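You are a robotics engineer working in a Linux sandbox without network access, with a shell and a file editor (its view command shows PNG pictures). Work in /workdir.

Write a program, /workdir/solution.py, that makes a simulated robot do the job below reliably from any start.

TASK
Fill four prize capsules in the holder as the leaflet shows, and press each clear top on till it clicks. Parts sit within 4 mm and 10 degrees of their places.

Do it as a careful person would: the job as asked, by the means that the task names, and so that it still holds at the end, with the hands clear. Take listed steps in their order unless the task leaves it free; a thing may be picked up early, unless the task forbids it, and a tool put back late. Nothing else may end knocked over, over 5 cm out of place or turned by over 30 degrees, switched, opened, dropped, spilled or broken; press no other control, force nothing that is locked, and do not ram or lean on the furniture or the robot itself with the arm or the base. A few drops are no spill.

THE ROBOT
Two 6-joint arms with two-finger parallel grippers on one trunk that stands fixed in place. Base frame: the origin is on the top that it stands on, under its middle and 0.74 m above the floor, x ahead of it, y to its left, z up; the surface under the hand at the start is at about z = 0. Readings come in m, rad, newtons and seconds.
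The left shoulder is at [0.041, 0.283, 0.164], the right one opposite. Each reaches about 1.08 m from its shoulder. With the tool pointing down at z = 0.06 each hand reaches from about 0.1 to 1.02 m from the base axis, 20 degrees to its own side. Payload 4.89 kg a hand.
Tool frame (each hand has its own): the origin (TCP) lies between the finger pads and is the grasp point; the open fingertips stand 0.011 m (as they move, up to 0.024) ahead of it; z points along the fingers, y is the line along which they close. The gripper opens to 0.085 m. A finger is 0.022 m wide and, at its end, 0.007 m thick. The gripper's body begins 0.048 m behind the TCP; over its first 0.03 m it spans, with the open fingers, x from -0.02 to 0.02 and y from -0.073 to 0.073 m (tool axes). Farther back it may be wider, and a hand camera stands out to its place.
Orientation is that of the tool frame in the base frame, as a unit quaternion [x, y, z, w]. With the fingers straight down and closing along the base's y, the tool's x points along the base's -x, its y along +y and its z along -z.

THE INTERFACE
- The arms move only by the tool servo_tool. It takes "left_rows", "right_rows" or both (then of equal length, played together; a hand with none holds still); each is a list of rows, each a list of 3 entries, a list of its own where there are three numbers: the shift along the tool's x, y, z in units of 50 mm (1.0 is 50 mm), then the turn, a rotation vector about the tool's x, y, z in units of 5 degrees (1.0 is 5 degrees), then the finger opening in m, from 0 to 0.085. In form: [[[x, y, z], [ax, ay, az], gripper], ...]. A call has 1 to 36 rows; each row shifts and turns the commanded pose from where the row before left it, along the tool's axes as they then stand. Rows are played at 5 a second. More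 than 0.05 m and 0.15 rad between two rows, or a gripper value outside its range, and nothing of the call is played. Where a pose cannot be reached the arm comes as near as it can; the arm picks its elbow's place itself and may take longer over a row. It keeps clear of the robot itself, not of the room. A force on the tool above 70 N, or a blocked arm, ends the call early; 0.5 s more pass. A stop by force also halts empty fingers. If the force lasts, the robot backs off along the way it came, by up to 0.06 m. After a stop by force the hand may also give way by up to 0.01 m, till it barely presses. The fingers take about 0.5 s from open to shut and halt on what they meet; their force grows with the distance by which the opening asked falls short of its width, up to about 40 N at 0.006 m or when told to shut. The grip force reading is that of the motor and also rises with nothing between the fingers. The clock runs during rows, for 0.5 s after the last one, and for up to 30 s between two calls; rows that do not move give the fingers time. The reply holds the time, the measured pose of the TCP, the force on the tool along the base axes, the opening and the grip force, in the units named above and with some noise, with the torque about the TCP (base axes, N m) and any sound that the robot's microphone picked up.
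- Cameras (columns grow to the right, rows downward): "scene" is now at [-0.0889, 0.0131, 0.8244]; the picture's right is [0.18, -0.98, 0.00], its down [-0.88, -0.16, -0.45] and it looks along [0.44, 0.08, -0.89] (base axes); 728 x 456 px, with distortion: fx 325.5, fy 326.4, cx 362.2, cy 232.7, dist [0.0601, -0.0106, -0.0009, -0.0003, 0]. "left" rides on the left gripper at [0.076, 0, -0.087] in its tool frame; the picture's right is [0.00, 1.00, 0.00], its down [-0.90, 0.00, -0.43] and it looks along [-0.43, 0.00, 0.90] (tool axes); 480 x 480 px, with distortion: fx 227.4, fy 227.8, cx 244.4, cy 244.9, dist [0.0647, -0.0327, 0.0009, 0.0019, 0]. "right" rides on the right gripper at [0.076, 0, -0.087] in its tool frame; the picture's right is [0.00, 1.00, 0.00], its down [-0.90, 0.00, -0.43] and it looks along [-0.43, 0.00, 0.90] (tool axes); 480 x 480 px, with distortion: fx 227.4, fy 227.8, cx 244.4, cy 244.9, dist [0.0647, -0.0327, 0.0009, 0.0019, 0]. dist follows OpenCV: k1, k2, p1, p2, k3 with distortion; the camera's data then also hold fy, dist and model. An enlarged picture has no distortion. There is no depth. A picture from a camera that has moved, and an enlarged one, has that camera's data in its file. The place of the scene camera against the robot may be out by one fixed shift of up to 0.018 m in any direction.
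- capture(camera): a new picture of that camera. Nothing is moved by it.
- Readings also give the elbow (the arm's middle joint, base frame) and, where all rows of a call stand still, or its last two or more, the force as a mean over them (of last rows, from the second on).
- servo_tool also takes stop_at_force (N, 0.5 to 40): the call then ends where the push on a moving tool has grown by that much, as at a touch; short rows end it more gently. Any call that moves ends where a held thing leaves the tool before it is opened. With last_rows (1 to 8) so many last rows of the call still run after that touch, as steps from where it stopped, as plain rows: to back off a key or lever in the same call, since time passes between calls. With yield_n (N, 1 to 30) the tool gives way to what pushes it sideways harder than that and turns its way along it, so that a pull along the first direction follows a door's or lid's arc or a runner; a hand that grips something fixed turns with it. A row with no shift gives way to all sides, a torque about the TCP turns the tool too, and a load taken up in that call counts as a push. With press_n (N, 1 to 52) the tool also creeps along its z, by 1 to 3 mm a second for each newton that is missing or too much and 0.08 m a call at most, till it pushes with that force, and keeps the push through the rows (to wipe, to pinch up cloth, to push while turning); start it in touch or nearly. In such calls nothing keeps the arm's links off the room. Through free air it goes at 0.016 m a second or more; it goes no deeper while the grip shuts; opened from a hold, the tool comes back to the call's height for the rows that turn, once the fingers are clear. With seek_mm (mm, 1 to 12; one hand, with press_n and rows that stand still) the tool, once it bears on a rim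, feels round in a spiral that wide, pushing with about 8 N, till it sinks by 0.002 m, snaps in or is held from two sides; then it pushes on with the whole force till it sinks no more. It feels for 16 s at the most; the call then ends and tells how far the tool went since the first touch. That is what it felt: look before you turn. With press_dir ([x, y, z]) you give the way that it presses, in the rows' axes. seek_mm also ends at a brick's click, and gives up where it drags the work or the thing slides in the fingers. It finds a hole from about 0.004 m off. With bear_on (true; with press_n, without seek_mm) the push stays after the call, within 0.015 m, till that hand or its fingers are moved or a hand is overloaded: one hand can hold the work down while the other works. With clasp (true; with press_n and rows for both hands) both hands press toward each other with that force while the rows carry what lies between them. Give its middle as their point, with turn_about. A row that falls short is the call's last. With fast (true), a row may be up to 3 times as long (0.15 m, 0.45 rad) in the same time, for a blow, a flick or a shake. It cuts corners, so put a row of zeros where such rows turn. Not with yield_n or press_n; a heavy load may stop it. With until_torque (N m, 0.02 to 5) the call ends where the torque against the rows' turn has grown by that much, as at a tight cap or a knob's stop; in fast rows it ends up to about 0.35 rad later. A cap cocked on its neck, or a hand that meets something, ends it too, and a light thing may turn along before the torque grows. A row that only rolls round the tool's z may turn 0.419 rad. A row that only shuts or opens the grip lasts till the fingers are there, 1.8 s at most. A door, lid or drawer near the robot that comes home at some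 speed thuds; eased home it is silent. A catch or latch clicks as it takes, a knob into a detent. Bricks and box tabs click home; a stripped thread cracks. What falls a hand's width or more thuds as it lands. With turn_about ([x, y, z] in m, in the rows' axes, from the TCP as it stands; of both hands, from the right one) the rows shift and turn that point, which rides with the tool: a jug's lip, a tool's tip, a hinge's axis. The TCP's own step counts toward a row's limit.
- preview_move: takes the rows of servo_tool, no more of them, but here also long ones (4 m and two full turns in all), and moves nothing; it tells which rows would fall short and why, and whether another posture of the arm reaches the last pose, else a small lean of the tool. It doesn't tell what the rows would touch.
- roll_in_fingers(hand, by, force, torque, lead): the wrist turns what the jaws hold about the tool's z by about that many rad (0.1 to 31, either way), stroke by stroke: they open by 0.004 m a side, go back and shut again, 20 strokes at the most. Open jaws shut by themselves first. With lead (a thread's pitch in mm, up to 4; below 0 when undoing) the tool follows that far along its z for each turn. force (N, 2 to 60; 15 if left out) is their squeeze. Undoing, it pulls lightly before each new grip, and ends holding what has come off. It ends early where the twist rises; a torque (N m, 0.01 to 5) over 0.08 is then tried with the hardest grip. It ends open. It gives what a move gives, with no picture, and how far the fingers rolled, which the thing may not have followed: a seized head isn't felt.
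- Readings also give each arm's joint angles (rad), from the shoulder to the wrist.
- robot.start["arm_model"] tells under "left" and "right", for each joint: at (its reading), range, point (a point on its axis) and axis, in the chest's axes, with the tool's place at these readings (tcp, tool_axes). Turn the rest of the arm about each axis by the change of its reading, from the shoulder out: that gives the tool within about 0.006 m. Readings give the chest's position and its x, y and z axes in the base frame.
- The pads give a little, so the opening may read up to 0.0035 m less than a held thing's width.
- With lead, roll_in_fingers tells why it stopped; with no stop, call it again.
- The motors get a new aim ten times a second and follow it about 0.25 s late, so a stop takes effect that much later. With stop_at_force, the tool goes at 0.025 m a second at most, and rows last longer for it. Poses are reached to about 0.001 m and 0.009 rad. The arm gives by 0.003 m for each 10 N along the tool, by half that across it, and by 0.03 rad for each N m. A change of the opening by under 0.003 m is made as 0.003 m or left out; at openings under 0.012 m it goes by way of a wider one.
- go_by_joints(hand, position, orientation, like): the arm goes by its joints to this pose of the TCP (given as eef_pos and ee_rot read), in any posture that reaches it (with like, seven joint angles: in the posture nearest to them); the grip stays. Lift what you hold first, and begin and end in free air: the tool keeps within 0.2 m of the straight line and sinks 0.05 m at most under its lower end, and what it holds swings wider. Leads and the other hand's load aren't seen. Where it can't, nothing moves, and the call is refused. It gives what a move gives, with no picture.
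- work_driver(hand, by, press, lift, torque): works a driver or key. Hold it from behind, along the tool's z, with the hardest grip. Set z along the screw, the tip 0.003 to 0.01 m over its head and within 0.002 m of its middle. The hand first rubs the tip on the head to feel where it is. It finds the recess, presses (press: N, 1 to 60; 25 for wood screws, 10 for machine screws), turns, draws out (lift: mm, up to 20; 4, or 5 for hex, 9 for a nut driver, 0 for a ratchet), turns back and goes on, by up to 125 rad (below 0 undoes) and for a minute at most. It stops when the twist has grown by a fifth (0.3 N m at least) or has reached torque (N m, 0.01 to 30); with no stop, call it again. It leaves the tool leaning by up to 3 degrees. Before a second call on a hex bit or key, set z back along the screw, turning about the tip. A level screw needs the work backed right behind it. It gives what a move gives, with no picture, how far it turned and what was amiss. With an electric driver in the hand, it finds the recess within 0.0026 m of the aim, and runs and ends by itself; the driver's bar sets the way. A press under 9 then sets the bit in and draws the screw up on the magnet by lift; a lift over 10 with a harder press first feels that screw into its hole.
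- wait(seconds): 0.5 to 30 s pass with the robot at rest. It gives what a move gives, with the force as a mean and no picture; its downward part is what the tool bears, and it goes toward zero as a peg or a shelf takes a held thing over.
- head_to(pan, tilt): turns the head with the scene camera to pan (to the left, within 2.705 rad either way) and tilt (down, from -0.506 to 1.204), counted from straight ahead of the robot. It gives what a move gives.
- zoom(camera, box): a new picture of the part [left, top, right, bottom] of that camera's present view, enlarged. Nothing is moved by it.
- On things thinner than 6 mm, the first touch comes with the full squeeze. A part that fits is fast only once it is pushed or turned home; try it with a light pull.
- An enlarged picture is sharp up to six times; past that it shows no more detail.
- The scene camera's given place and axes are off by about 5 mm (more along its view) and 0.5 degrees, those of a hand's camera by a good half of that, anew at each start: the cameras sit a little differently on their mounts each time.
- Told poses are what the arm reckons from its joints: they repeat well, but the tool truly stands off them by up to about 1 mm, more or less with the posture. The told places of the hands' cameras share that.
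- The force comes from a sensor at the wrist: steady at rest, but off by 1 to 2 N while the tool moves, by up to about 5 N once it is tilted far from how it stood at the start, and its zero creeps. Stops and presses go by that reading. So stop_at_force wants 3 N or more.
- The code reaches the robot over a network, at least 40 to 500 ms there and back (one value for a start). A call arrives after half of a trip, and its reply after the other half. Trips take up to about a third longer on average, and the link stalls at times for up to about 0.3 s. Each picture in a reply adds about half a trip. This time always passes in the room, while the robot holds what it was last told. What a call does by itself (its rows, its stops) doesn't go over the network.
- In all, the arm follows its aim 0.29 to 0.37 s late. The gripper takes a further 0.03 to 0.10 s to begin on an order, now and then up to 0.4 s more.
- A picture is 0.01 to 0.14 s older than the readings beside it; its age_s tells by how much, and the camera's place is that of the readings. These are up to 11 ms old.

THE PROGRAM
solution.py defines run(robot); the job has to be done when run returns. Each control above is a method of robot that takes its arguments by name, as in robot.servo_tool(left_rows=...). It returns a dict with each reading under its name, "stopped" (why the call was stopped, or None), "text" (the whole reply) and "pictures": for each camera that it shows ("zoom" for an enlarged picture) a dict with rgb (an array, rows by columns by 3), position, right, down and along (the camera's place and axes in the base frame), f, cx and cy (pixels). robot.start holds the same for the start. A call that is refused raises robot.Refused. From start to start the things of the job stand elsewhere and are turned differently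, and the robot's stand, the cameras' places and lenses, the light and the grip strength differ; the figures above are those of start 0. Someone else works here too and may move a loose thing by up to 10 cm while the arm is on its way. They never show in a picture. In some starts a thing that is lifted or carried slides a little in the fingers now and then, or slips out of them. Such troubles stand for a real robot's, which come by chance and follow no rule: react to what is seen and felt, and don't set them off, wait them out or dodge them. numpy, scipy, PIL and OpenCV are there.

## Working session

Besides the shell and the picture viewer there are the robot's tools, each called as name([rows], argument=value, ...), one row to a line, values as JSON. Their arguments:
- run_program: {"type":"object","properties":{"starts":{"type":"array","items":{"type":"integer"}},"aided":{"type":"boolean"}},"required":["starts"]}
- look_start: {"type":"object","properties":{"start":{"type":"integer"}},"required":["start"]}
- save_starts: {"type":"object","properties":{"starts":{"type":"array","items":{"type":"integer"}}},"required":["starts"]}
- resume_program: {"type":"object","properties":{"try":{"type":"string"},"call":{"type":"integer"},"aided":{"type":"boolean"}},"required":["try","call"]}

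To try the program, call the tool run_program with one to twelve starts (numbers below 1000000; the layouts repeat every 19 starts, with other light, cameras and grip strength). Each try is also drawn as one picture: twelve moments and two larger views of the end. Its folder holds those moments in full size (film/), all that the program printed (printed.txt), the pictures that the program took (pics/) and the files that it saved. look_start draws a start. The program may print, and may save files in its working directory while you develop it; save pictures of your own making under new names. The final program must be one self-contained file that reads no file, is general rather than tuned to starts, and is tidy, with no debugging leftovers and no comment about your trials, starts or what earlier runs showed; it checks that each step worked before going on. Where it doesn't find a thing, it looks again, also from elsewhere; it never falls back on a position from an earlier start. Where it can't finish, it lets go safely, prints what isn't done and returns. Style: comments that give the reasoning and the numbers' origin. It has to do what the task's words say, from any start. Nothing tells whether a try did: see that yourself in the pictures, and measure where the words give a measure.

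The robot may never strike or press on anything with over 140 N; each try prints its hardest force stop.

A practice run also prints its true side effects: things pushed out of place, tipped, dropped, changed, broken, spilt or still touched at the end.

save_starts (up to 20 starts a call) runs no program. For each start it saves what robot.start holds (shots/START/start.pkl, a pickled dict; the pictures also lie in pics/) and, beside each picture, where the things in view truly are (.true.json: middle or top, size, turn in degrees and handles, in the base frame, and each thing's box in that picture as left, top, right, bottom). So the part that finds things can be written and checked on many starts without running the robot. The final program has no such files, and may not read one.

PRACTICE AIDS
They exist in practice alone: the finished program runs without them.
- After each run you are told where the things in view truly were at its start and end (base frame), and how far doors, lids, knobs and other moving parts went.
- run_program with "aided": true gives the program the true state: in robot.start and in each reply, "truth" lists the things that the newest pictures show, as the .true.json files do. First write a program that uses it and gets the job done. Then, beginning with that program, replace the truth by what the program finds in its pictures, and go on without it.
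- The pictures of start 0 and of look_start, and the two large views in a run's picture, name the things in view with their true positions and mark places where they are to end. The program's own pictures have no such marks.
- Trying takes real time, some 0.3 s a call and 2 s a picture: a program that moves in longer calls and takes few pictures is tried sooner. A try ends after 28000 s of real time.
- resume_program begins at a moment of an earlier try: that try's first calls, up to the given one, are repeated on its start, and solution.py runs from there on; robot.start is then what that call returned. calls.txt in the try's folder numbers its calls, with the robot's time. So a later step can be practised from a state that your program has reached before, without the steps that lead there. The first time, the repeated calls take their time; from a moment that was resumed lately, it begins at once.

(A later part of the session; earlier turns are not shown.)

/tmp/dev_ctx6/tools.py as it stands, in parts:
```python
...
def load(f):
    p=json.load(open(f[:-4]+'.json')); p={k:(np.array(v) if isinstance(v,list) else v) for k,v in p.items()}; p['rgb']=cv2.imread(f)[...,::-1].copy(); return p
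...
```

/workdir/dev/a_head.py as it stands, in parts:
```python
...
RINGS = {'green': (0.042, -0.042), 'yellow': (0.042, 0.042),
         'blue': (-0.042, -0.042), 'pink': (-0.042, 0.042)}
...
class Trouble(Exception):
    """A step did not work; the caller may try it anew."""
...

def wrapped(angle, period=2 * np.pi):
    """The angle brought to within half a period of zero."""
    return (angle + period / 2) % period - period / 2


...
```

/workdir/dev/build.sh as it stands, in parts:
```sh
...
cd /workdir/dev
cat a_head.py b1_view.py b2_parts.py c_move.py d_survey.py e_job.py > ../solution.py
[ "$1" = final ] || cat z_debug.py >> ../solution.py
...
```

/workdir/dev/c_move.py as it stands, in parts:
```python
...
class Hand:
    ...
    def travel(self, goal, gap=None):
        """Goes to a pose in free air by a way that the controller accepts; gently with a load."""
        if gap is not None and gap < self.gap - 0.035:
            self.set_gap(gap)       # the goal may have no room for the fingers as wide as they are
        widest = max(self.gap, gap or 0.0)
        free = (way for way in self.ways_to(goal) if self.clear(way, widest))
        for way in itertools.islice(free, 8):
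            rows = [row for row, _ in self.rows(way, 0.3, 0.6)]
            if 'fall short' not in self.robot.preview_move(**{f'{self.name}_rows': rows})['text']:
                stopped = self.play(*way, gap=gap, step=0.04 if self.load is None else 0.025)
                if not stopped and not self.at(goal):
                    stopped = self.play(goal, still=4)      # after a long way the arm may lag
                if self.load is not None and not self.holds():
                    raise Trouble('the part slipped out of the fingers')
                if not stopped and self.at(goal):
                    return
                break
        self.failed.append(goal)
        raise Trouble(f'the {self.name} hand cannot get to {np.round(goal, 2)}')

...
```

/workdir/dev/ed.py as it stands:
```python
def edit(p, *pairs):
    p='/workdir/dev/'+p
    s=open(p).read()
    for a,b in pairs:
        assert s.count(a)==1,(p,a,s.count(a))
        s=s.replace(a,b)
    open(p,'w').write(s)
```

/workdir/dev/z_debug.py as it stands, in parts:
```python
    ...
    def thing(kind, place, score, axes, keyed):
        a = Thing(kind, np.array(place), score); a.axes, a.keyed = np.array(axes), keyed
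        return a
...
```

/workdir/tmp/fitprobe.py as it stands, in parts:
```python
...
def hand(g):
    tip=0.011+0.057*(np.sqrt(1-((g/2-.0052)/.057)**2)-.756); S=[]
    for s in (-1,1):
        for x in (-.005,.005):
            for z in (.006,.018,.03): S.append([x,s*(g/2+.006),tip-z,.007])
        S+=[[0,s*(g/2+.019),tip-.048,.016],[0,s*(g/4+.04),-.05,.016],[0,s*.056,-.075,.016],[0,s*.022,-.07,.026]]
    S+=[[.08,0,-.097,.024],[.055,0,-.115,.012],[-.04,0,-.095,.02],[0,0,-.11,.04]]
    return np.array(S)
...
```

run_program(starts=[132,133,134,135,136,137], aided=true)

```text
start 132: the program ran to its end; ended at 1779 s after 1103 calls; force stops 1, the hardest at 70 N; side effects: none; picture: runs/060_start132/film.png
truly, at the start (base frame, m): capsule cup middle [0.144, 0.022, 0.014], turned -95.0 degrees; capsule cup middle [0.361, 0.165, 0.014], turned 156.0 degrees; heart prize middle [0.119, -0.076, 0.008], turned -27.0 degrees; capsule cup middle [0.423, 0.059, 0.014], turned -163.0 degrees; flower prize middle [0.293, 0.351, 0.008], turned -129.0 degrees; capsule cup middle [0.46, 0.361, 0.014], turned -99.0 degrees; star prize middle [0.357, -0.303, 0.008], turned 60.0 degrees; capsule top middle [0.274, -0.355, 0.014], turned 43.0 degrees; capsule top middle [0.151, -0.215, 0.014], turned -135.0 degrees; capsule top middle [0.405, -0.107, 0.014], turned -137.0 degrees; capsule top middle [0.226, -0.069, 0.014], turned 16.0 degrees; twine reel middle [0.62, 0.53, 0.03], turned 180.0 degrees; leaflet middle [0.581, 0.053, 0.133], turned -91.0 degrees; twine reel middle [0.61, 0.64, 0.03], turned -140.0 degrees; twine reel middle [0.62, -0.43, 0.03], turned -100.0 degrees
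truly, at the end (base frame, m): capsule cup middle [0.248, 0.092, 0.022], turned -95.0 degrees; dice prize middle [0.104, 0.321, 0.009], turned -119.0 degrees; capsule cup middle [0.249, 0.008, 0.022], turned 153.0 degrees; heart prize middle [0.246, 0.006, 0.023], turned -42.0 degrees; capsule cup middle [0.332, 0.092, 0.022], turned -163.0 degrees; capsule cup middle [0.332, 0.008, 0.022], turned -100.0 degrees; star prize middle [0.357, -0.303, 0.008], turned 60.0 degrees; capsule top middle [0.274, -0.355, 0.014], turned 43.0 degrees; capsule top middle [0.151, -0.215, 0.014], turned -135.0 degrees; capsule top middle [0.405, -0.107, 0.014], turned -137.0 degrees; capsule top middle [0.226, -0.069, 0.014], turned 16.0 degrees; case cover middle [0.392, 0.738, 0.058], turned -90.0 degrees; leaflet middle [0.581, 0.053, 0.133], turned -91.0 degrees; twine reel middle [0.61, 0.64, 0.03], turned -140.0 degrees; twine reel middle [0.62, 0.53, 0.03], turned 180.0 degrees

start 133: the program ran to its end; ended at 675 s after 420 calls; force stops 0; side effects: none; picture: runs/060_start133/film.png
truly, at the start (base frame, m): capsule cup middle [0.014, 0.16, 0.014], turned 38.0 degrees; dice prize middle [0.258, 0.254, 0.009], turned 103.0 degrees; capsule cup middle [0.251, 0.148, 0.014], turned -159.0 degrees; heart prize middle [0.346, -0.197, 0.008], turned 144.0 degrees; capsule cup middle [0.326, 0.294, 0.014], turned -175.0 degrees; flower prize middle [0.159, 0.264, 0.008], turned 149.0 degrees; capsule cup middle [0.368, 0.214, 0.014], turned -165.0 degrees; star prize middle [0.296, -0.173, 0.008], turned 168.0 degrees; capsule top middle [0.363, 0.094, 0.014], turned 176.0 degrees; capsule top middle [0.149, -0.266, 0.014], turned -32.0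 degrees; capsule top middle [0.216, -0.165, 0.014], turned 127.0 degrees; capsule top middle [0.285, -0.273, 0.014], turned 176.0 degrees; leaflet middle [0.525, 0.01, 0.133], turned -91.0 degrees; twine reel middle [0.57, -0.48, 0.03], turned -100.0 degrees; twine reel middle [0.57, 0.48, 0.03], turned -180.0 degrees
truly, at the end (base frame, m): capsule cup middle [0.198, 0.042, 0.022], turned 38.0 degrees; dice prize middle [0.198, 0.042, 0.021], turned -90.0 degrees; capsule cup middle [0.198, -0.042, 0.022], turned -166.0 degrees; heart prize middle [0.198, -0.041, 0.02], turned 88.0 degrees; capsule cup middle [0.282, 0.042, 0.022], turned -175.0 degrees; flower prize middle [0.283, 0.042, 0.02], turned -90.0 degrees; capsule cup middle [0.282, -0.042, 0.022], turned -165.0 degrees; star prize middle [0.283, -0.043, 0.02], turned -90.0 degrees; capsule top middle [0.363, 0.094, 0.014], turned 176.0 degrees; capsule top middle [0.149, -0.266, 0.014], turned -32.0 degrees; capsule top middle [0.216, -0.165, 0.014], turned 127.0 degrees; capsule top middle [0.285, -0.273, 0.014], turned 176.0 degrees; case cover middle [0.342, 0.688, 0.058], turned -90.0 degrees; twine reel middle [0.56, 0.59, 0.03], turned -140.0 degrees; twine reel middle [0.57, 0.48, 0.03], turned -180.0 degrees; twine reel middle [0.57, -0.48, 0.03], turned -100.0 degrees

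start 134: the program ran to its end; ended at 745 s after 521 calls; force stops 0; side effects: none; picture: runs/060_start134/film.png
truly, at the start (base frame, m): capsule cup middle [0.408, 0.008, 0.014], turned 20.0 degrees; dice prize middle [0.251, 0.13, 0.009], turned 166.0 degrees; capsule cup middle [0.292, 0.227, 0.014], turned -166.0 degrees; heart prize middle [0.237, -0.171, 0.008], turned -74.0 degrees; capsule cup middle [0.398, -0.123, 0.014], turned -33.0 degrees; flower prize middle [0.168, -0.006, 0.008], turned 58.0 degrees; capsule cup middle [0.267, 0.071, 0.014], turned -169.0 degrees; star prize middle [0.305, -0.227, 0.008], turned -124.0 degrees; capsule top middle [0.148, 0.089, 0.014], turned 81.0 degrees; capsule top middle [0.07, -0.166, 0.014], turned 121.0 degrees; capsule top middle [0.24, -0.26, 0.014], turned -114.0 degrees; capsule top middle [0.382, -0.293, 0.014], turned 42.0 degrees; leaflet middle [0.584, -0.082, 0.133], turned -92.0 degrees; twine reel middle [0.62, -0.53, 0.03], turned -100.0 degrees; twine reel middle [0.62, 0.43, 0.03], turned -180.0 degrees
truly, at the end (base frame, m): capsule cup middle [0.248, -0.008, 0.022], turned 19.0 degrees; dice prize middle [0.248, -0.008, 0.021], turned -90.0 degrees; capsule cup middle [0.248, -0.092, 0.022], turned 172.0 degrees; heart prize middle [0.248, -0.091, 0.02], turned 87.0 degrees; capsule cup middle [0.332, -0.007, 0.022], turned -33.0 degrees; flower prize middle [0.333, -0.008, 0.02], turned -91.0 degrees; capsule cup middle [0.332, -0.092, 0.022], turned -170.0 degrees; star prize middle [0.333, -0.091, 0.02], turned 91.0 degrees; capsule top middle [0.148, 0.089, 0.014], turned 81.0 degrees; capsule top middle [0.07, -0.166, 0.014], turned 121.0 degrees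; capsule top middle [0.24, -0.26, 0.014], turned -114.0 degrees; capsule top middle [0.382, -0.293, 0.014], turned 42.0 degrees; case cover middle [0.392, 0.638, 0.058], turned -90.0 degrees; drip board middle [0.251, 0.66, 0.003], turned -90.0 degrees; twine reel middle [0.61, 0.54, 0.03], turned -140.0 degrees; twine reel middle [0.62, -0.53, 0.03], turned -100.0 degrees

start 135: the program ran to its end; ended at 905 s after 490 calls; force stops 0; side effects: none; picture: runs/060_start135/film.png
truly, at the start (base frame, m): capsule cup middle [0.216, 0.116, 0.014], turned -112.0 degrees; dice prize middle [0.053, -0.076, 0.009], turned -115.0 degrees; capsule cup middle [0.134, 0.248, 0.014], turned 101.0 degrees; heart prize middle [0.206, -0.266, 0.008], turned -17.0 degrees; capsule cup middle [0.304, 0.184, 0.014], turned 59.0 degrees; flower prize middle [0.149, 0.132, 0.008], turned 51.0 degrees; capsule cup middle [0.338, 0.331, 0.014], turned -172.0 degrees; star prize middle [0.254, -0.101, 0.008], turned 29.0 degrees; capsule top middle [0.384, -0.312, 0.014], turned 148.0 degrees; capsule top middle [0.052, -0.132, 0.014], turned -99.0 degrees; capsule top middle [0.311, -0.2, 0.014], turned 53.0 degrees; capsule top middle [0.059, -0.226, 0.014], turned -125.0 degrees; leaflet middle [0.485, 0.017, 0.133], turned -88.0 degrees; twine reel middle [0.52, 0.48, 0.03], turned 180.0 degrees; twine reel middle [0.52, -0.48, 0.03], turned -100.0 degrees
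truly, at the end (base frame, m): capsule cup middle [0.148, 0.042, 0.022], turned -112.0 degrees; dice prize middle [0.148, 0.042, 0.021], turned -90.0 degrees; capsule cup middle [0.149, -0.043, 0.022], turned 30.0 degrees; heart prize middle [0.147, -0.041, 0.02], turned -89.0 degrees; capsule cup middle [0.232, 0.042, 0.022], turned 58.0 degrees; flower prize middle [0.234, 0.042, 0.02], turned -89.0 degrees; capsule cup middle [0.232, -0.042, 0.022], turned -172.0 degrees; star prize middle [0.233, -0.042, 0.02], turned -89.0 degrees; capsule top middle [0.384, -0.312, 0.014], turned 148.0 degrees; capsule top middle [0.052, -0.132, 0.014], turned -99.0 degrees; capsule top middle [0.311, -0.2, 0.014], turned 53.0 degrees; capsule top middle [0.059, -0.226, 0.014], turned -125.0 degrees; case cover middle [0.292, 0.688, 0.058], turned -90.0 degrees; twine reel middle [0.51, 0.59, 0.03], turned -140.0 degrees; drip board middle [0.151, 0.71, 0.003], turned -90.0 degrees; twine reel middle [0.52, -0.48, 0.03], turned -100.0 degrees

start 136: the program ran to its end; ended at 835 s after 494 calls; force stops 0; side effects: none; picture: runs/060_start136/film.png
truly, at the start (base frame, m): capsule cup middle [0.395, 0.407, 0.014], turned 124.0 degrees; dice prize middle [0.292, -0.045, 0.009], turned -151.0 degrees; capsule cup middle [0.135, 0.232, 0.014], turned 149.0 degrees; heart prize middle [0.431, -0.128, 0.008], turned -64.0 degrees; capsule cup middle [0.164, 0.033, 0.014], turned 13.0 degrees; capsule cup middle [0.418, 0.095, 0.014], turned -144.0 degrees; star prize middle [0.392, -0.018, 0.008], turned -9.0 degrees; capsule top middle [0.179, -0.099, 0.014], turned 154.0 degrees; capsule top middle [0.376, -0.261, 0.014], turned -129.0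 degrees; capsule top middle [0.343, -0.121, 0.014], turned -174.0 degrees; capsule top middle [0.014, -0.111, 0.014], turned -171.0 degrees; twine reel middle [0.62, 0.53, 0.03], turned 180.0 degrees; twine reel middle [0.62, -0.43, 0.03], turned -100.0 degrees; leaflet middle [0.585, 0.082, 0.133], turned -89.0 degrees; twine reel middle [0.61, 0.64, 0.03], turned -140.0 degrees
truly, at the end (base frame, m): capsule cup middle [0.248, 0.092, 0.022], turned 125.0 degrees; dice prize middle [0.248, 0.091, 0.021], turned -91.0 degrees; capsule cup middle [0.248, 0.008, 0.022], turned 148.0 degrees; heart prize middle [0.248, 0.009, 0.02], turned -92.0 degrees; capsule cup middle [0.332, 0.092, 0.022], turned 14.0 degrees; flower prize middle [0.333, 0.092, 0.02], turned -91.0 degrees; capsule cup middle [0.332, 0.008, 0.022], turned -154.0 degrees; star prize middle [0.333, 0.008, 0.02], turned -89.0 degrees; capsule top middle [0.179, -0.099, 0.014], turned 154.0 degrees; capsule top middle [0.376, -0.261, 0.014], turned -129.0 degrees; capsule top middle [0.343, -0.121, 0.014], turned -174.0 degrees; capsule top middle [0.014, -0.111, 0.014], turned -171.0 degrees; case cover middle [0.392, 0.738, 0.058], turned -90.0 degrees; twine reel middle [0.61, 0.64, 0.03], turned -140.0 degrees; twine reel middle [0.62, 0.53, 0.03], turned 180.0 degrees

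start 137: the program ran to its end; ended at 691 s after 470 calls; force stops 0; side effects: none; picture: runs/060_start137/film.png
truly, at the start (base frame, m): capsule cup middle [0.183, 0.156, 0.014], turned -159.0 degrees; dice prize middle [0.421, -0.012, 0.009], turned 134.0 degrees; capsule cup middle [0.297, 0.431, 0.014], turned 140.0 degrees; heart prize middle [0.1, -0.168, 0.008], turned -133.0 degrees; capsule cup middle [0.186, 0.029, 0.014], turned 117.0 degrees; flower prize middle [0.399, 0.117, 0.008], turned 49.0 degrees; capsule cup middle [0.237, 0.304, 0.014], turned 70.0 degrees; star prize middle [0.395, 0.055, 0.008], turned -27.0 degrees; capsule top middle [0.351, -0.234, 0.014], turned 142.0 degrees; capsule top middle [0.216, -0.187, 0.014], turned -23.0 degrees; capsule top middle [0.397, -0.107, 0.014], turned 122.0 degrees; capsule top middle [0.191, -0.075, 0.014], turned 153.0 degrees; twine reel middle [0.62, 0.58, 0.03], turned 180.0 degrees; twine reel middle [0.62, -0.38, 0.03], turned -100.0 degrees; twine reel middle [0.61, 0.69, 0.03], turned -140.0 degrees; leaflet middle [0.57, 0.105, 0.133], turned -86.0 degrees
truly, at the end (base frame, m): capsule cup middle [0.248, 0.142, 0.022], turned -159.0 degrees; dice prize middle [0.248, 0.143, 0.021], turned -89.0 degrees; capsule cup middle [0.248, 0.058, 0.022], turned 141.0 degrees; heart prize middle [0.248, 0.059, 0.02], turned -92.0 degrees; capsule cup middle [0.332, 0.142, 0.022], turned 117.0 degrees; flower prize middle [0.332, 0.142, 0.02], turned -90.0 degrees; capsule cup middle [0.332, 0.058, 0.022], turned 51.0 degrees; star prize middle [0.333, 0.058, 0.02], turned -90.0 degrees; capsule top middle [0.351, -0.234, 0.014], turned 142.0 degrees; capsule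 top middle [0.216, -0.187, 0.014], turned -23.0 degrees; capsule top middle [0.397, -0.107, 0.014], turned 122.0 degrees; capsule top middle [0.191, -0.075, 0.014], turned 153.0 degrees; case cover middle [0.392, 0.788, 0.058], turned -90.0 degrees; twine reel middle [0.62, 0.58, 0.03], turned 180.0 degrees; large flower middle [0.19, -0.89, 0.018], turned -39.0 degrees; twine reel middle [0.61, 0.69, 0.03], turned -140.0 degrees
```

```bash
cd /workdir; python3 tmp/s2.py 060 | cut -c1-260; python3 tmp/s1.py 060 | awk '!s[substr($0,8)]++' | cut -c1-190
```

```text
== 060_start132
   [156] CHAOS heart [-0.039 -0.037] | .45 113mm 0/90 | .97 1mm 90/90 | .97 1mm 90/90 | 180 pick heart
   [220] CHAOS heart [-0.038 -0.038] | .61 16mm 90/90 | .90 10mm 0/90 | 233 cup blue
   [0 0s] VERDICT h 4.1 48, blue:top?, pink:dice?, pink:top?, green:star?, green:top?, yellow:flower?, yellow:top?, BAD blue heart 4.1 yaw 48 tilt 90
== 060_start133
   [152] CHAOS heart [-0.028 -0.069] | .91 0mm 0/180 | .96 4mm 0/180 | .74 0mm 0/180 | .90 1mm 0/180 | 166 pick heart
   [195] CHAOS heart [-0.038 -0.046] | .95 1mm 0/180 | .96 1mm 0/180 | 218 pick heart
   [309] CHAOS star [ 0.054 -0.094] | .85 105mm 0/0 | .93 1mm 0/0 | .89 1mm 0/0 | 323 pick star
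   [0 0s] VERDICT h 1.0 178, blue:top?, d 1.0 0, pink:top?, s 1.0 0, green:top?, f 0.1 0, yellow:top?, BAD blue heart 1.0 yaw 178 tilt 180
== 060_start134
   Trying again: the part slipped out of the fin | .51 63mm 171/0 | .90 1mm 0/0 | 127 pick blue
   [184] CHAOS heart [-0.051 -0.105] | .96 1mm 0/180 | .96 1mm 0/180 | 207 pick heart
   [277] CHAOS die [-0.044  0.091] | .32 111mm 180/90 | .89 1mm 90/90 | .75 1mm 90/90 | 300 pick die
   [360] CHAOS star [ 0.036 -0.088] | .59 15mm 90/180 | .87 16mm 0/180 | .94 1mm 0/180 | .94 1mm 0/180 | 374 pick star
   Trying again: the part slipped out of the fin | .93 2mm 90/90 | .88 2mm 90/90 | 435 pick flower
   [0 0s] VERDICT h 1.0 177, blue:top?, d 1.0 0, pink:top?, s 1.0 -179, green:top?, f 0.1 -1, yellow:top?, BAD blue heart 1.0 yaw 177 tilt 180, BAD green star 1.0 yaw -179 t
== 060_start135
   [184] CHAOS heart [-0.032 -0.071] | .45 164mm 0/0 | .95 1mm 0/0 | .95 1mm 0/0 | 207 pick heart
   [215] CHAOS heart [-0.052 -0.063] | .69 328mm 90/180 | .86 325mm 0/180 | T:the heart is not where it was  | .96 1mm 0/180 | 246 pick heart
   [270] CHAOS heart [-0.009 -0.119] | .96 1mm 90/90 | .97 1mm 90/90 | 293 pick heart
   [0 0s] VERDICT h 1.4 1, blue:top?, d 1.0 0, pink:top?, s 0.1 1, green:top?, f 0.9 1, yellow:top?
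== 060_start136
   [215] CHAOS die [-0.042  0.038] | .76 1mm 90/90 | .79 1mm 90/90 | 239 pick die
   [285] CHAOS die [-0.045  0.042] | .31 153mm 180/90 | .70 1mm 90/90 | .82 1mm 90/90 | 308 pick die
   [383] CHAOS star [ 0.108 -0.072] | .94 2mm 0/0 | 403 pick star
   [0 0s] VERDICT h 1.0 -2, blue:top?, d 1.4 -1, pink:top?, s 0.1 1, green:top?, f 0.1 -1, yellow:top?
== 060_start137
   [192] CHAOS heart [-0.076 -0.072] | .90 11mm 90/0 | .94 15mm 0/0 | .96 0mm 0/0 | .97 0mm 0/0 | 206 pick heart
   [214] CHAOS heart [-0.067 -0.048] | .47 118mm 90/90 | .56 121mm 0/90 | T:there is no way to grip the he | .94 0mm 90/90 | .95 1mm 90/90 | 241 pick heart
   [281] CHAOS heart [-0.081 -0.018] | .61 197mm 0/0 | .68 197mm 90/0 | .91 1mm 0/0 | .90 1mm 0/0 | 304 pick heart
   [0 0s] VERDICT h 1.0 -2, blue:top?, d 1.4 1, pink:top?, s 0.1 0, green:top?, f 1.1 0, yellow:top?
== 060_start132 [1102 1778s] end h163 s1.1 q.00 0/90 0 | h227 s0.4 q.19 0/90 22
   156 [156 289s] CHAOS heart [-0.039 -0.037]
   157 Trying again: the part slipped out of the fingers.
   220 [220 418s] CHAOS heart [-0.038 -0.038]
   233 Trying again: the heart is not where it was seen.
   956 Trying again: the heart will not stay in the middle of its cup.
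   1100 CAP
   0 [0 0s] VERDICT h 4.1 48, blue:top?, pink:dice?, pink:top?, green:star?, green:top?, yellow:flower?, yellow:top?, BAD blue heart 4.1 yaw 48 tilt 90
== 060_start133 [419 675s] end h159 s0.9 q.96 0/180 0 | h202 s1.0 q.25 90/180 0 | h236 s0.7 q.90 0/180 2 | d282 s0.2 q.84  1 | s316 s0.2 q.85  0 | s341 s0.6 q.91  1 | f397 s0.8 q.80  2
   152 [152 250s] CHAOS heart [-0.028 -0.069]
   195 [195 324s] CHAOS heart [-0.038 -0.046]
   309 [309 500s] CHAOS star [ 0.054 -0.094]
   0 [0 0s] VERDICT h 1.0 178, blue:top?, d 1.0 0, pink:top?, s 1.0 0, green:top?, f 0.1 0, yellow:top?, BAD blue heart 1.0 yaw 178 tilt 180
== 060_start134 [520 745s] end h191 s1.2 q.03 0/180 0 | h241 s0.6 q.89 0/180 2 | d284 s0.6 q.32 180/90 0 | d334 s0.2 q.84  1 | s367 s0.2 q.59 90/180 0 | s392 s0.3 q.89 0/180 1 | f419 s0.3 q.
   184 [184 276s] CHAOS heart [-0.051 -0.105]
   277 [277 404s] CHAOS die [-0.044  0.091]
   360 [360 518s] CHAOS star [ 0.036 -0.088]
   466 Trying again: the right hand cannot get to [ 0.33 -0.01  0.09  3.76  0.55].
   0 [0 0s] VERDICT h 1.0 177, blue:top?, d 1.0 0, pink:top?, s 1.0 -179, green:top?, f 0.1 -1, yellow:top?, BAD blue heart 1.0 yaw 177 tilt 180, BAD green
== 060_start135 [489 904s] end h191 s1.2 q.03  0 | h222 s1.2 q.00 0/180 0 | h277 s0.8 q.00 0/90 0 | h349 s0.5 q.92  1 | d398 s0.8 q.87  1 | s432 s0.7 q.93  1 | f466 s0.2 q.68  2
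   184 [184 347s] CHAOS heart [-0.032 -0.071]
   215 [215 390s] CHAOS heart [-0.052 -0.063]
   270 [270 505s] CHAOS heart [-0.009 -0.119]
   0 [0 0s] VERDICT h 1.4 1, blue:top?, d 1.0 0, pink:top?, s 0.1 1, green:top?, f 0.9 1, yellow:top?
== 060_start136 [493 835s] end h181 s0.6 q.86  2 | d222 s0.6 q.16 180/90 0 | d292 s0.8 q.16 180/90 0 | d359 s0.6 q.82  1 | s390 s0.6 q.00  0 | s421 s0.6 q.61  2 | f481 s0.5 q.72  1
   215 [215 365s] CHAOS die [-0.042  0.038]
   285 [285 493s] CHAOS die [-0.045  0.042]
   383 [383 661s] CHAOS star [ 0.108 -0.072]
   0 [0 0s] VERDICT h 1.0 -2, blue:top?, d 1.4 -1, pink:top?, s 0.1 1, green:top?, f 0.1 -1, yellow:top?
== 060_start137 [469 691s] end h199 s1.5 q.90 90/0 0 | h221 s1.5 q.03 0/90 0 | h288 s0.5 q.07  0 | h345 s0.3 q.92  2 | d389 s0.7 q.87  1 | s420 s0.5 q.90  1 | f455 s0.7 q.72  1
   192 [192 296s] CHAOS heart [-0.076 -0.072]
   214 [214 325s] CHAOS heart [-0.067 -0.048]
   230 Trying again: there is no way to grip the heart.
   281 [281 436s] CHAOS heart [-0.081 -0.018]
   0 [0 0s] VERDICT h 1.0 -2, blue:top?, d 1.4 1, pink:top?, s 0.1 0, green:top?, f 1.1 0, yellow:top?
```

```bash
cd /workdir/dev; cat ed.py; grep -n "Trouble(f\|Stuck(f" e_job.py c_move.py
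```

```text
def edit(p, *pairs):
    p='/workdir/dev/'+p
    s=open(p).read()
    for a,b in pairs:
        assert s.count(a)==1,(p,a,s.count(a))
        s=s.replace(a,b)
    open(p,'w').write(s)
e_job.py:117:            raise Trouble(f'the {hand.name} hand cannot look at {np.round(point, 2)}')
e_job.py:137:                raise Trouble(f'the {hand.name} hand cannot get over the table')
e_job.py:172:        raise Trouble(f'the {hand.name} camera cannot be calibrated on the holder')
e_job.py:237:        raise Stuck(f'no {kind} is to be seen')
e_job.py:249:            raise Trouble(f'the {kind} is not where it was seen')
e_job.py:363:        raise Trouble(f'the {thing.kind} does not look the same twice')
e_job.py:370:            raise Trouble(f'the fingers met something on their way to the {thing.kind}')
e_job.py:373:            raise Trouble(f'the fingers missed the {thing.kind}')
e_job.py:389:            raise Trouble(f'the {thing.kind} slipped out of the fingers')
e_job.py:399:            raise Trouble(f'the {self.hand.load.kind} slipped out of the fingers')
e_job.py:443:            raise Trouble(f'there is no room to set the {thing.kind} down')
e_job.py:482:                raise Trouble(f'there is no way to grip the {thing.kind}')
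e_job.py:561:                raise Trouble(f'the {colour} cup has left its ring')
e_job.py:590:        raise Trouble(f'the {kind} will not stay in the middle of its cup')
e_job.py:667:                raise Stuck(f'20 attempts have not got {words}')
c_move.py:283:        raise Trouble(f'the {self.name} hand cannot get to {np.round(goal, 2)}')
```

```bash
cd /workdir/dev; PYTHONPATH=. python3 - <<'EOF'
from ed import edit
edit('a_head.py', ('''def wrapped(angle,''', '''def called(kind):
    """A kind of part in words; cups go by their colours."""
    return f'{kind} cup' if kind in RINGS else kind


def wrapped(angle,'''))
edit('e_job.py',
 ("f'no {kind} is to be seen'", "f'no {called(kind)} is to be seen'"),
 ("f'the {kind} is not where it was seen'", "f'the {called(kind)} is not where it was seen'"),
 ("f'the {thing.kind} does not look the same twice'", "f'the {called(thing.kind)} does not look the same twice'"),
 ("on their way to the {thing.kind}'", "on their way to the {called(thing.kind)}'"),
 ("f'the fingers missed the {thing.kind}'", "f'the fingers missed the {called(thing.kind)}'"),
 ("f'the {thing.kind} slipped out of the fingers'", "f'the {called(thing.kind)} slipped out of the fingers'"),
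 ("f'the {self.hand.load.kind} slipped out of the fingers'", "f'the {called(self.hand.load.kind)} slipped out of the fingers'"),
 ("to set the {thing.kind} down'", "to set the {called(thing.kind)} down'"),
 ("no way to grip the {thing.kind}'", "no way to grip the {called(thing.kind)}'"))
edit('c_move.py', ("raise Trouble('the part slipped out of the fingers')", "raise Trouble(f'the {called(self.load.kind)} slipped out of the fingers')"))
EOF
./build.sh; awk 'length>120{print FILENAME": "FNR": "length}' a_head.py b1_view.py b2_parts.py c_move.py d_survey.py e_job.py
```

```text
e_job.py: 448: 121
```

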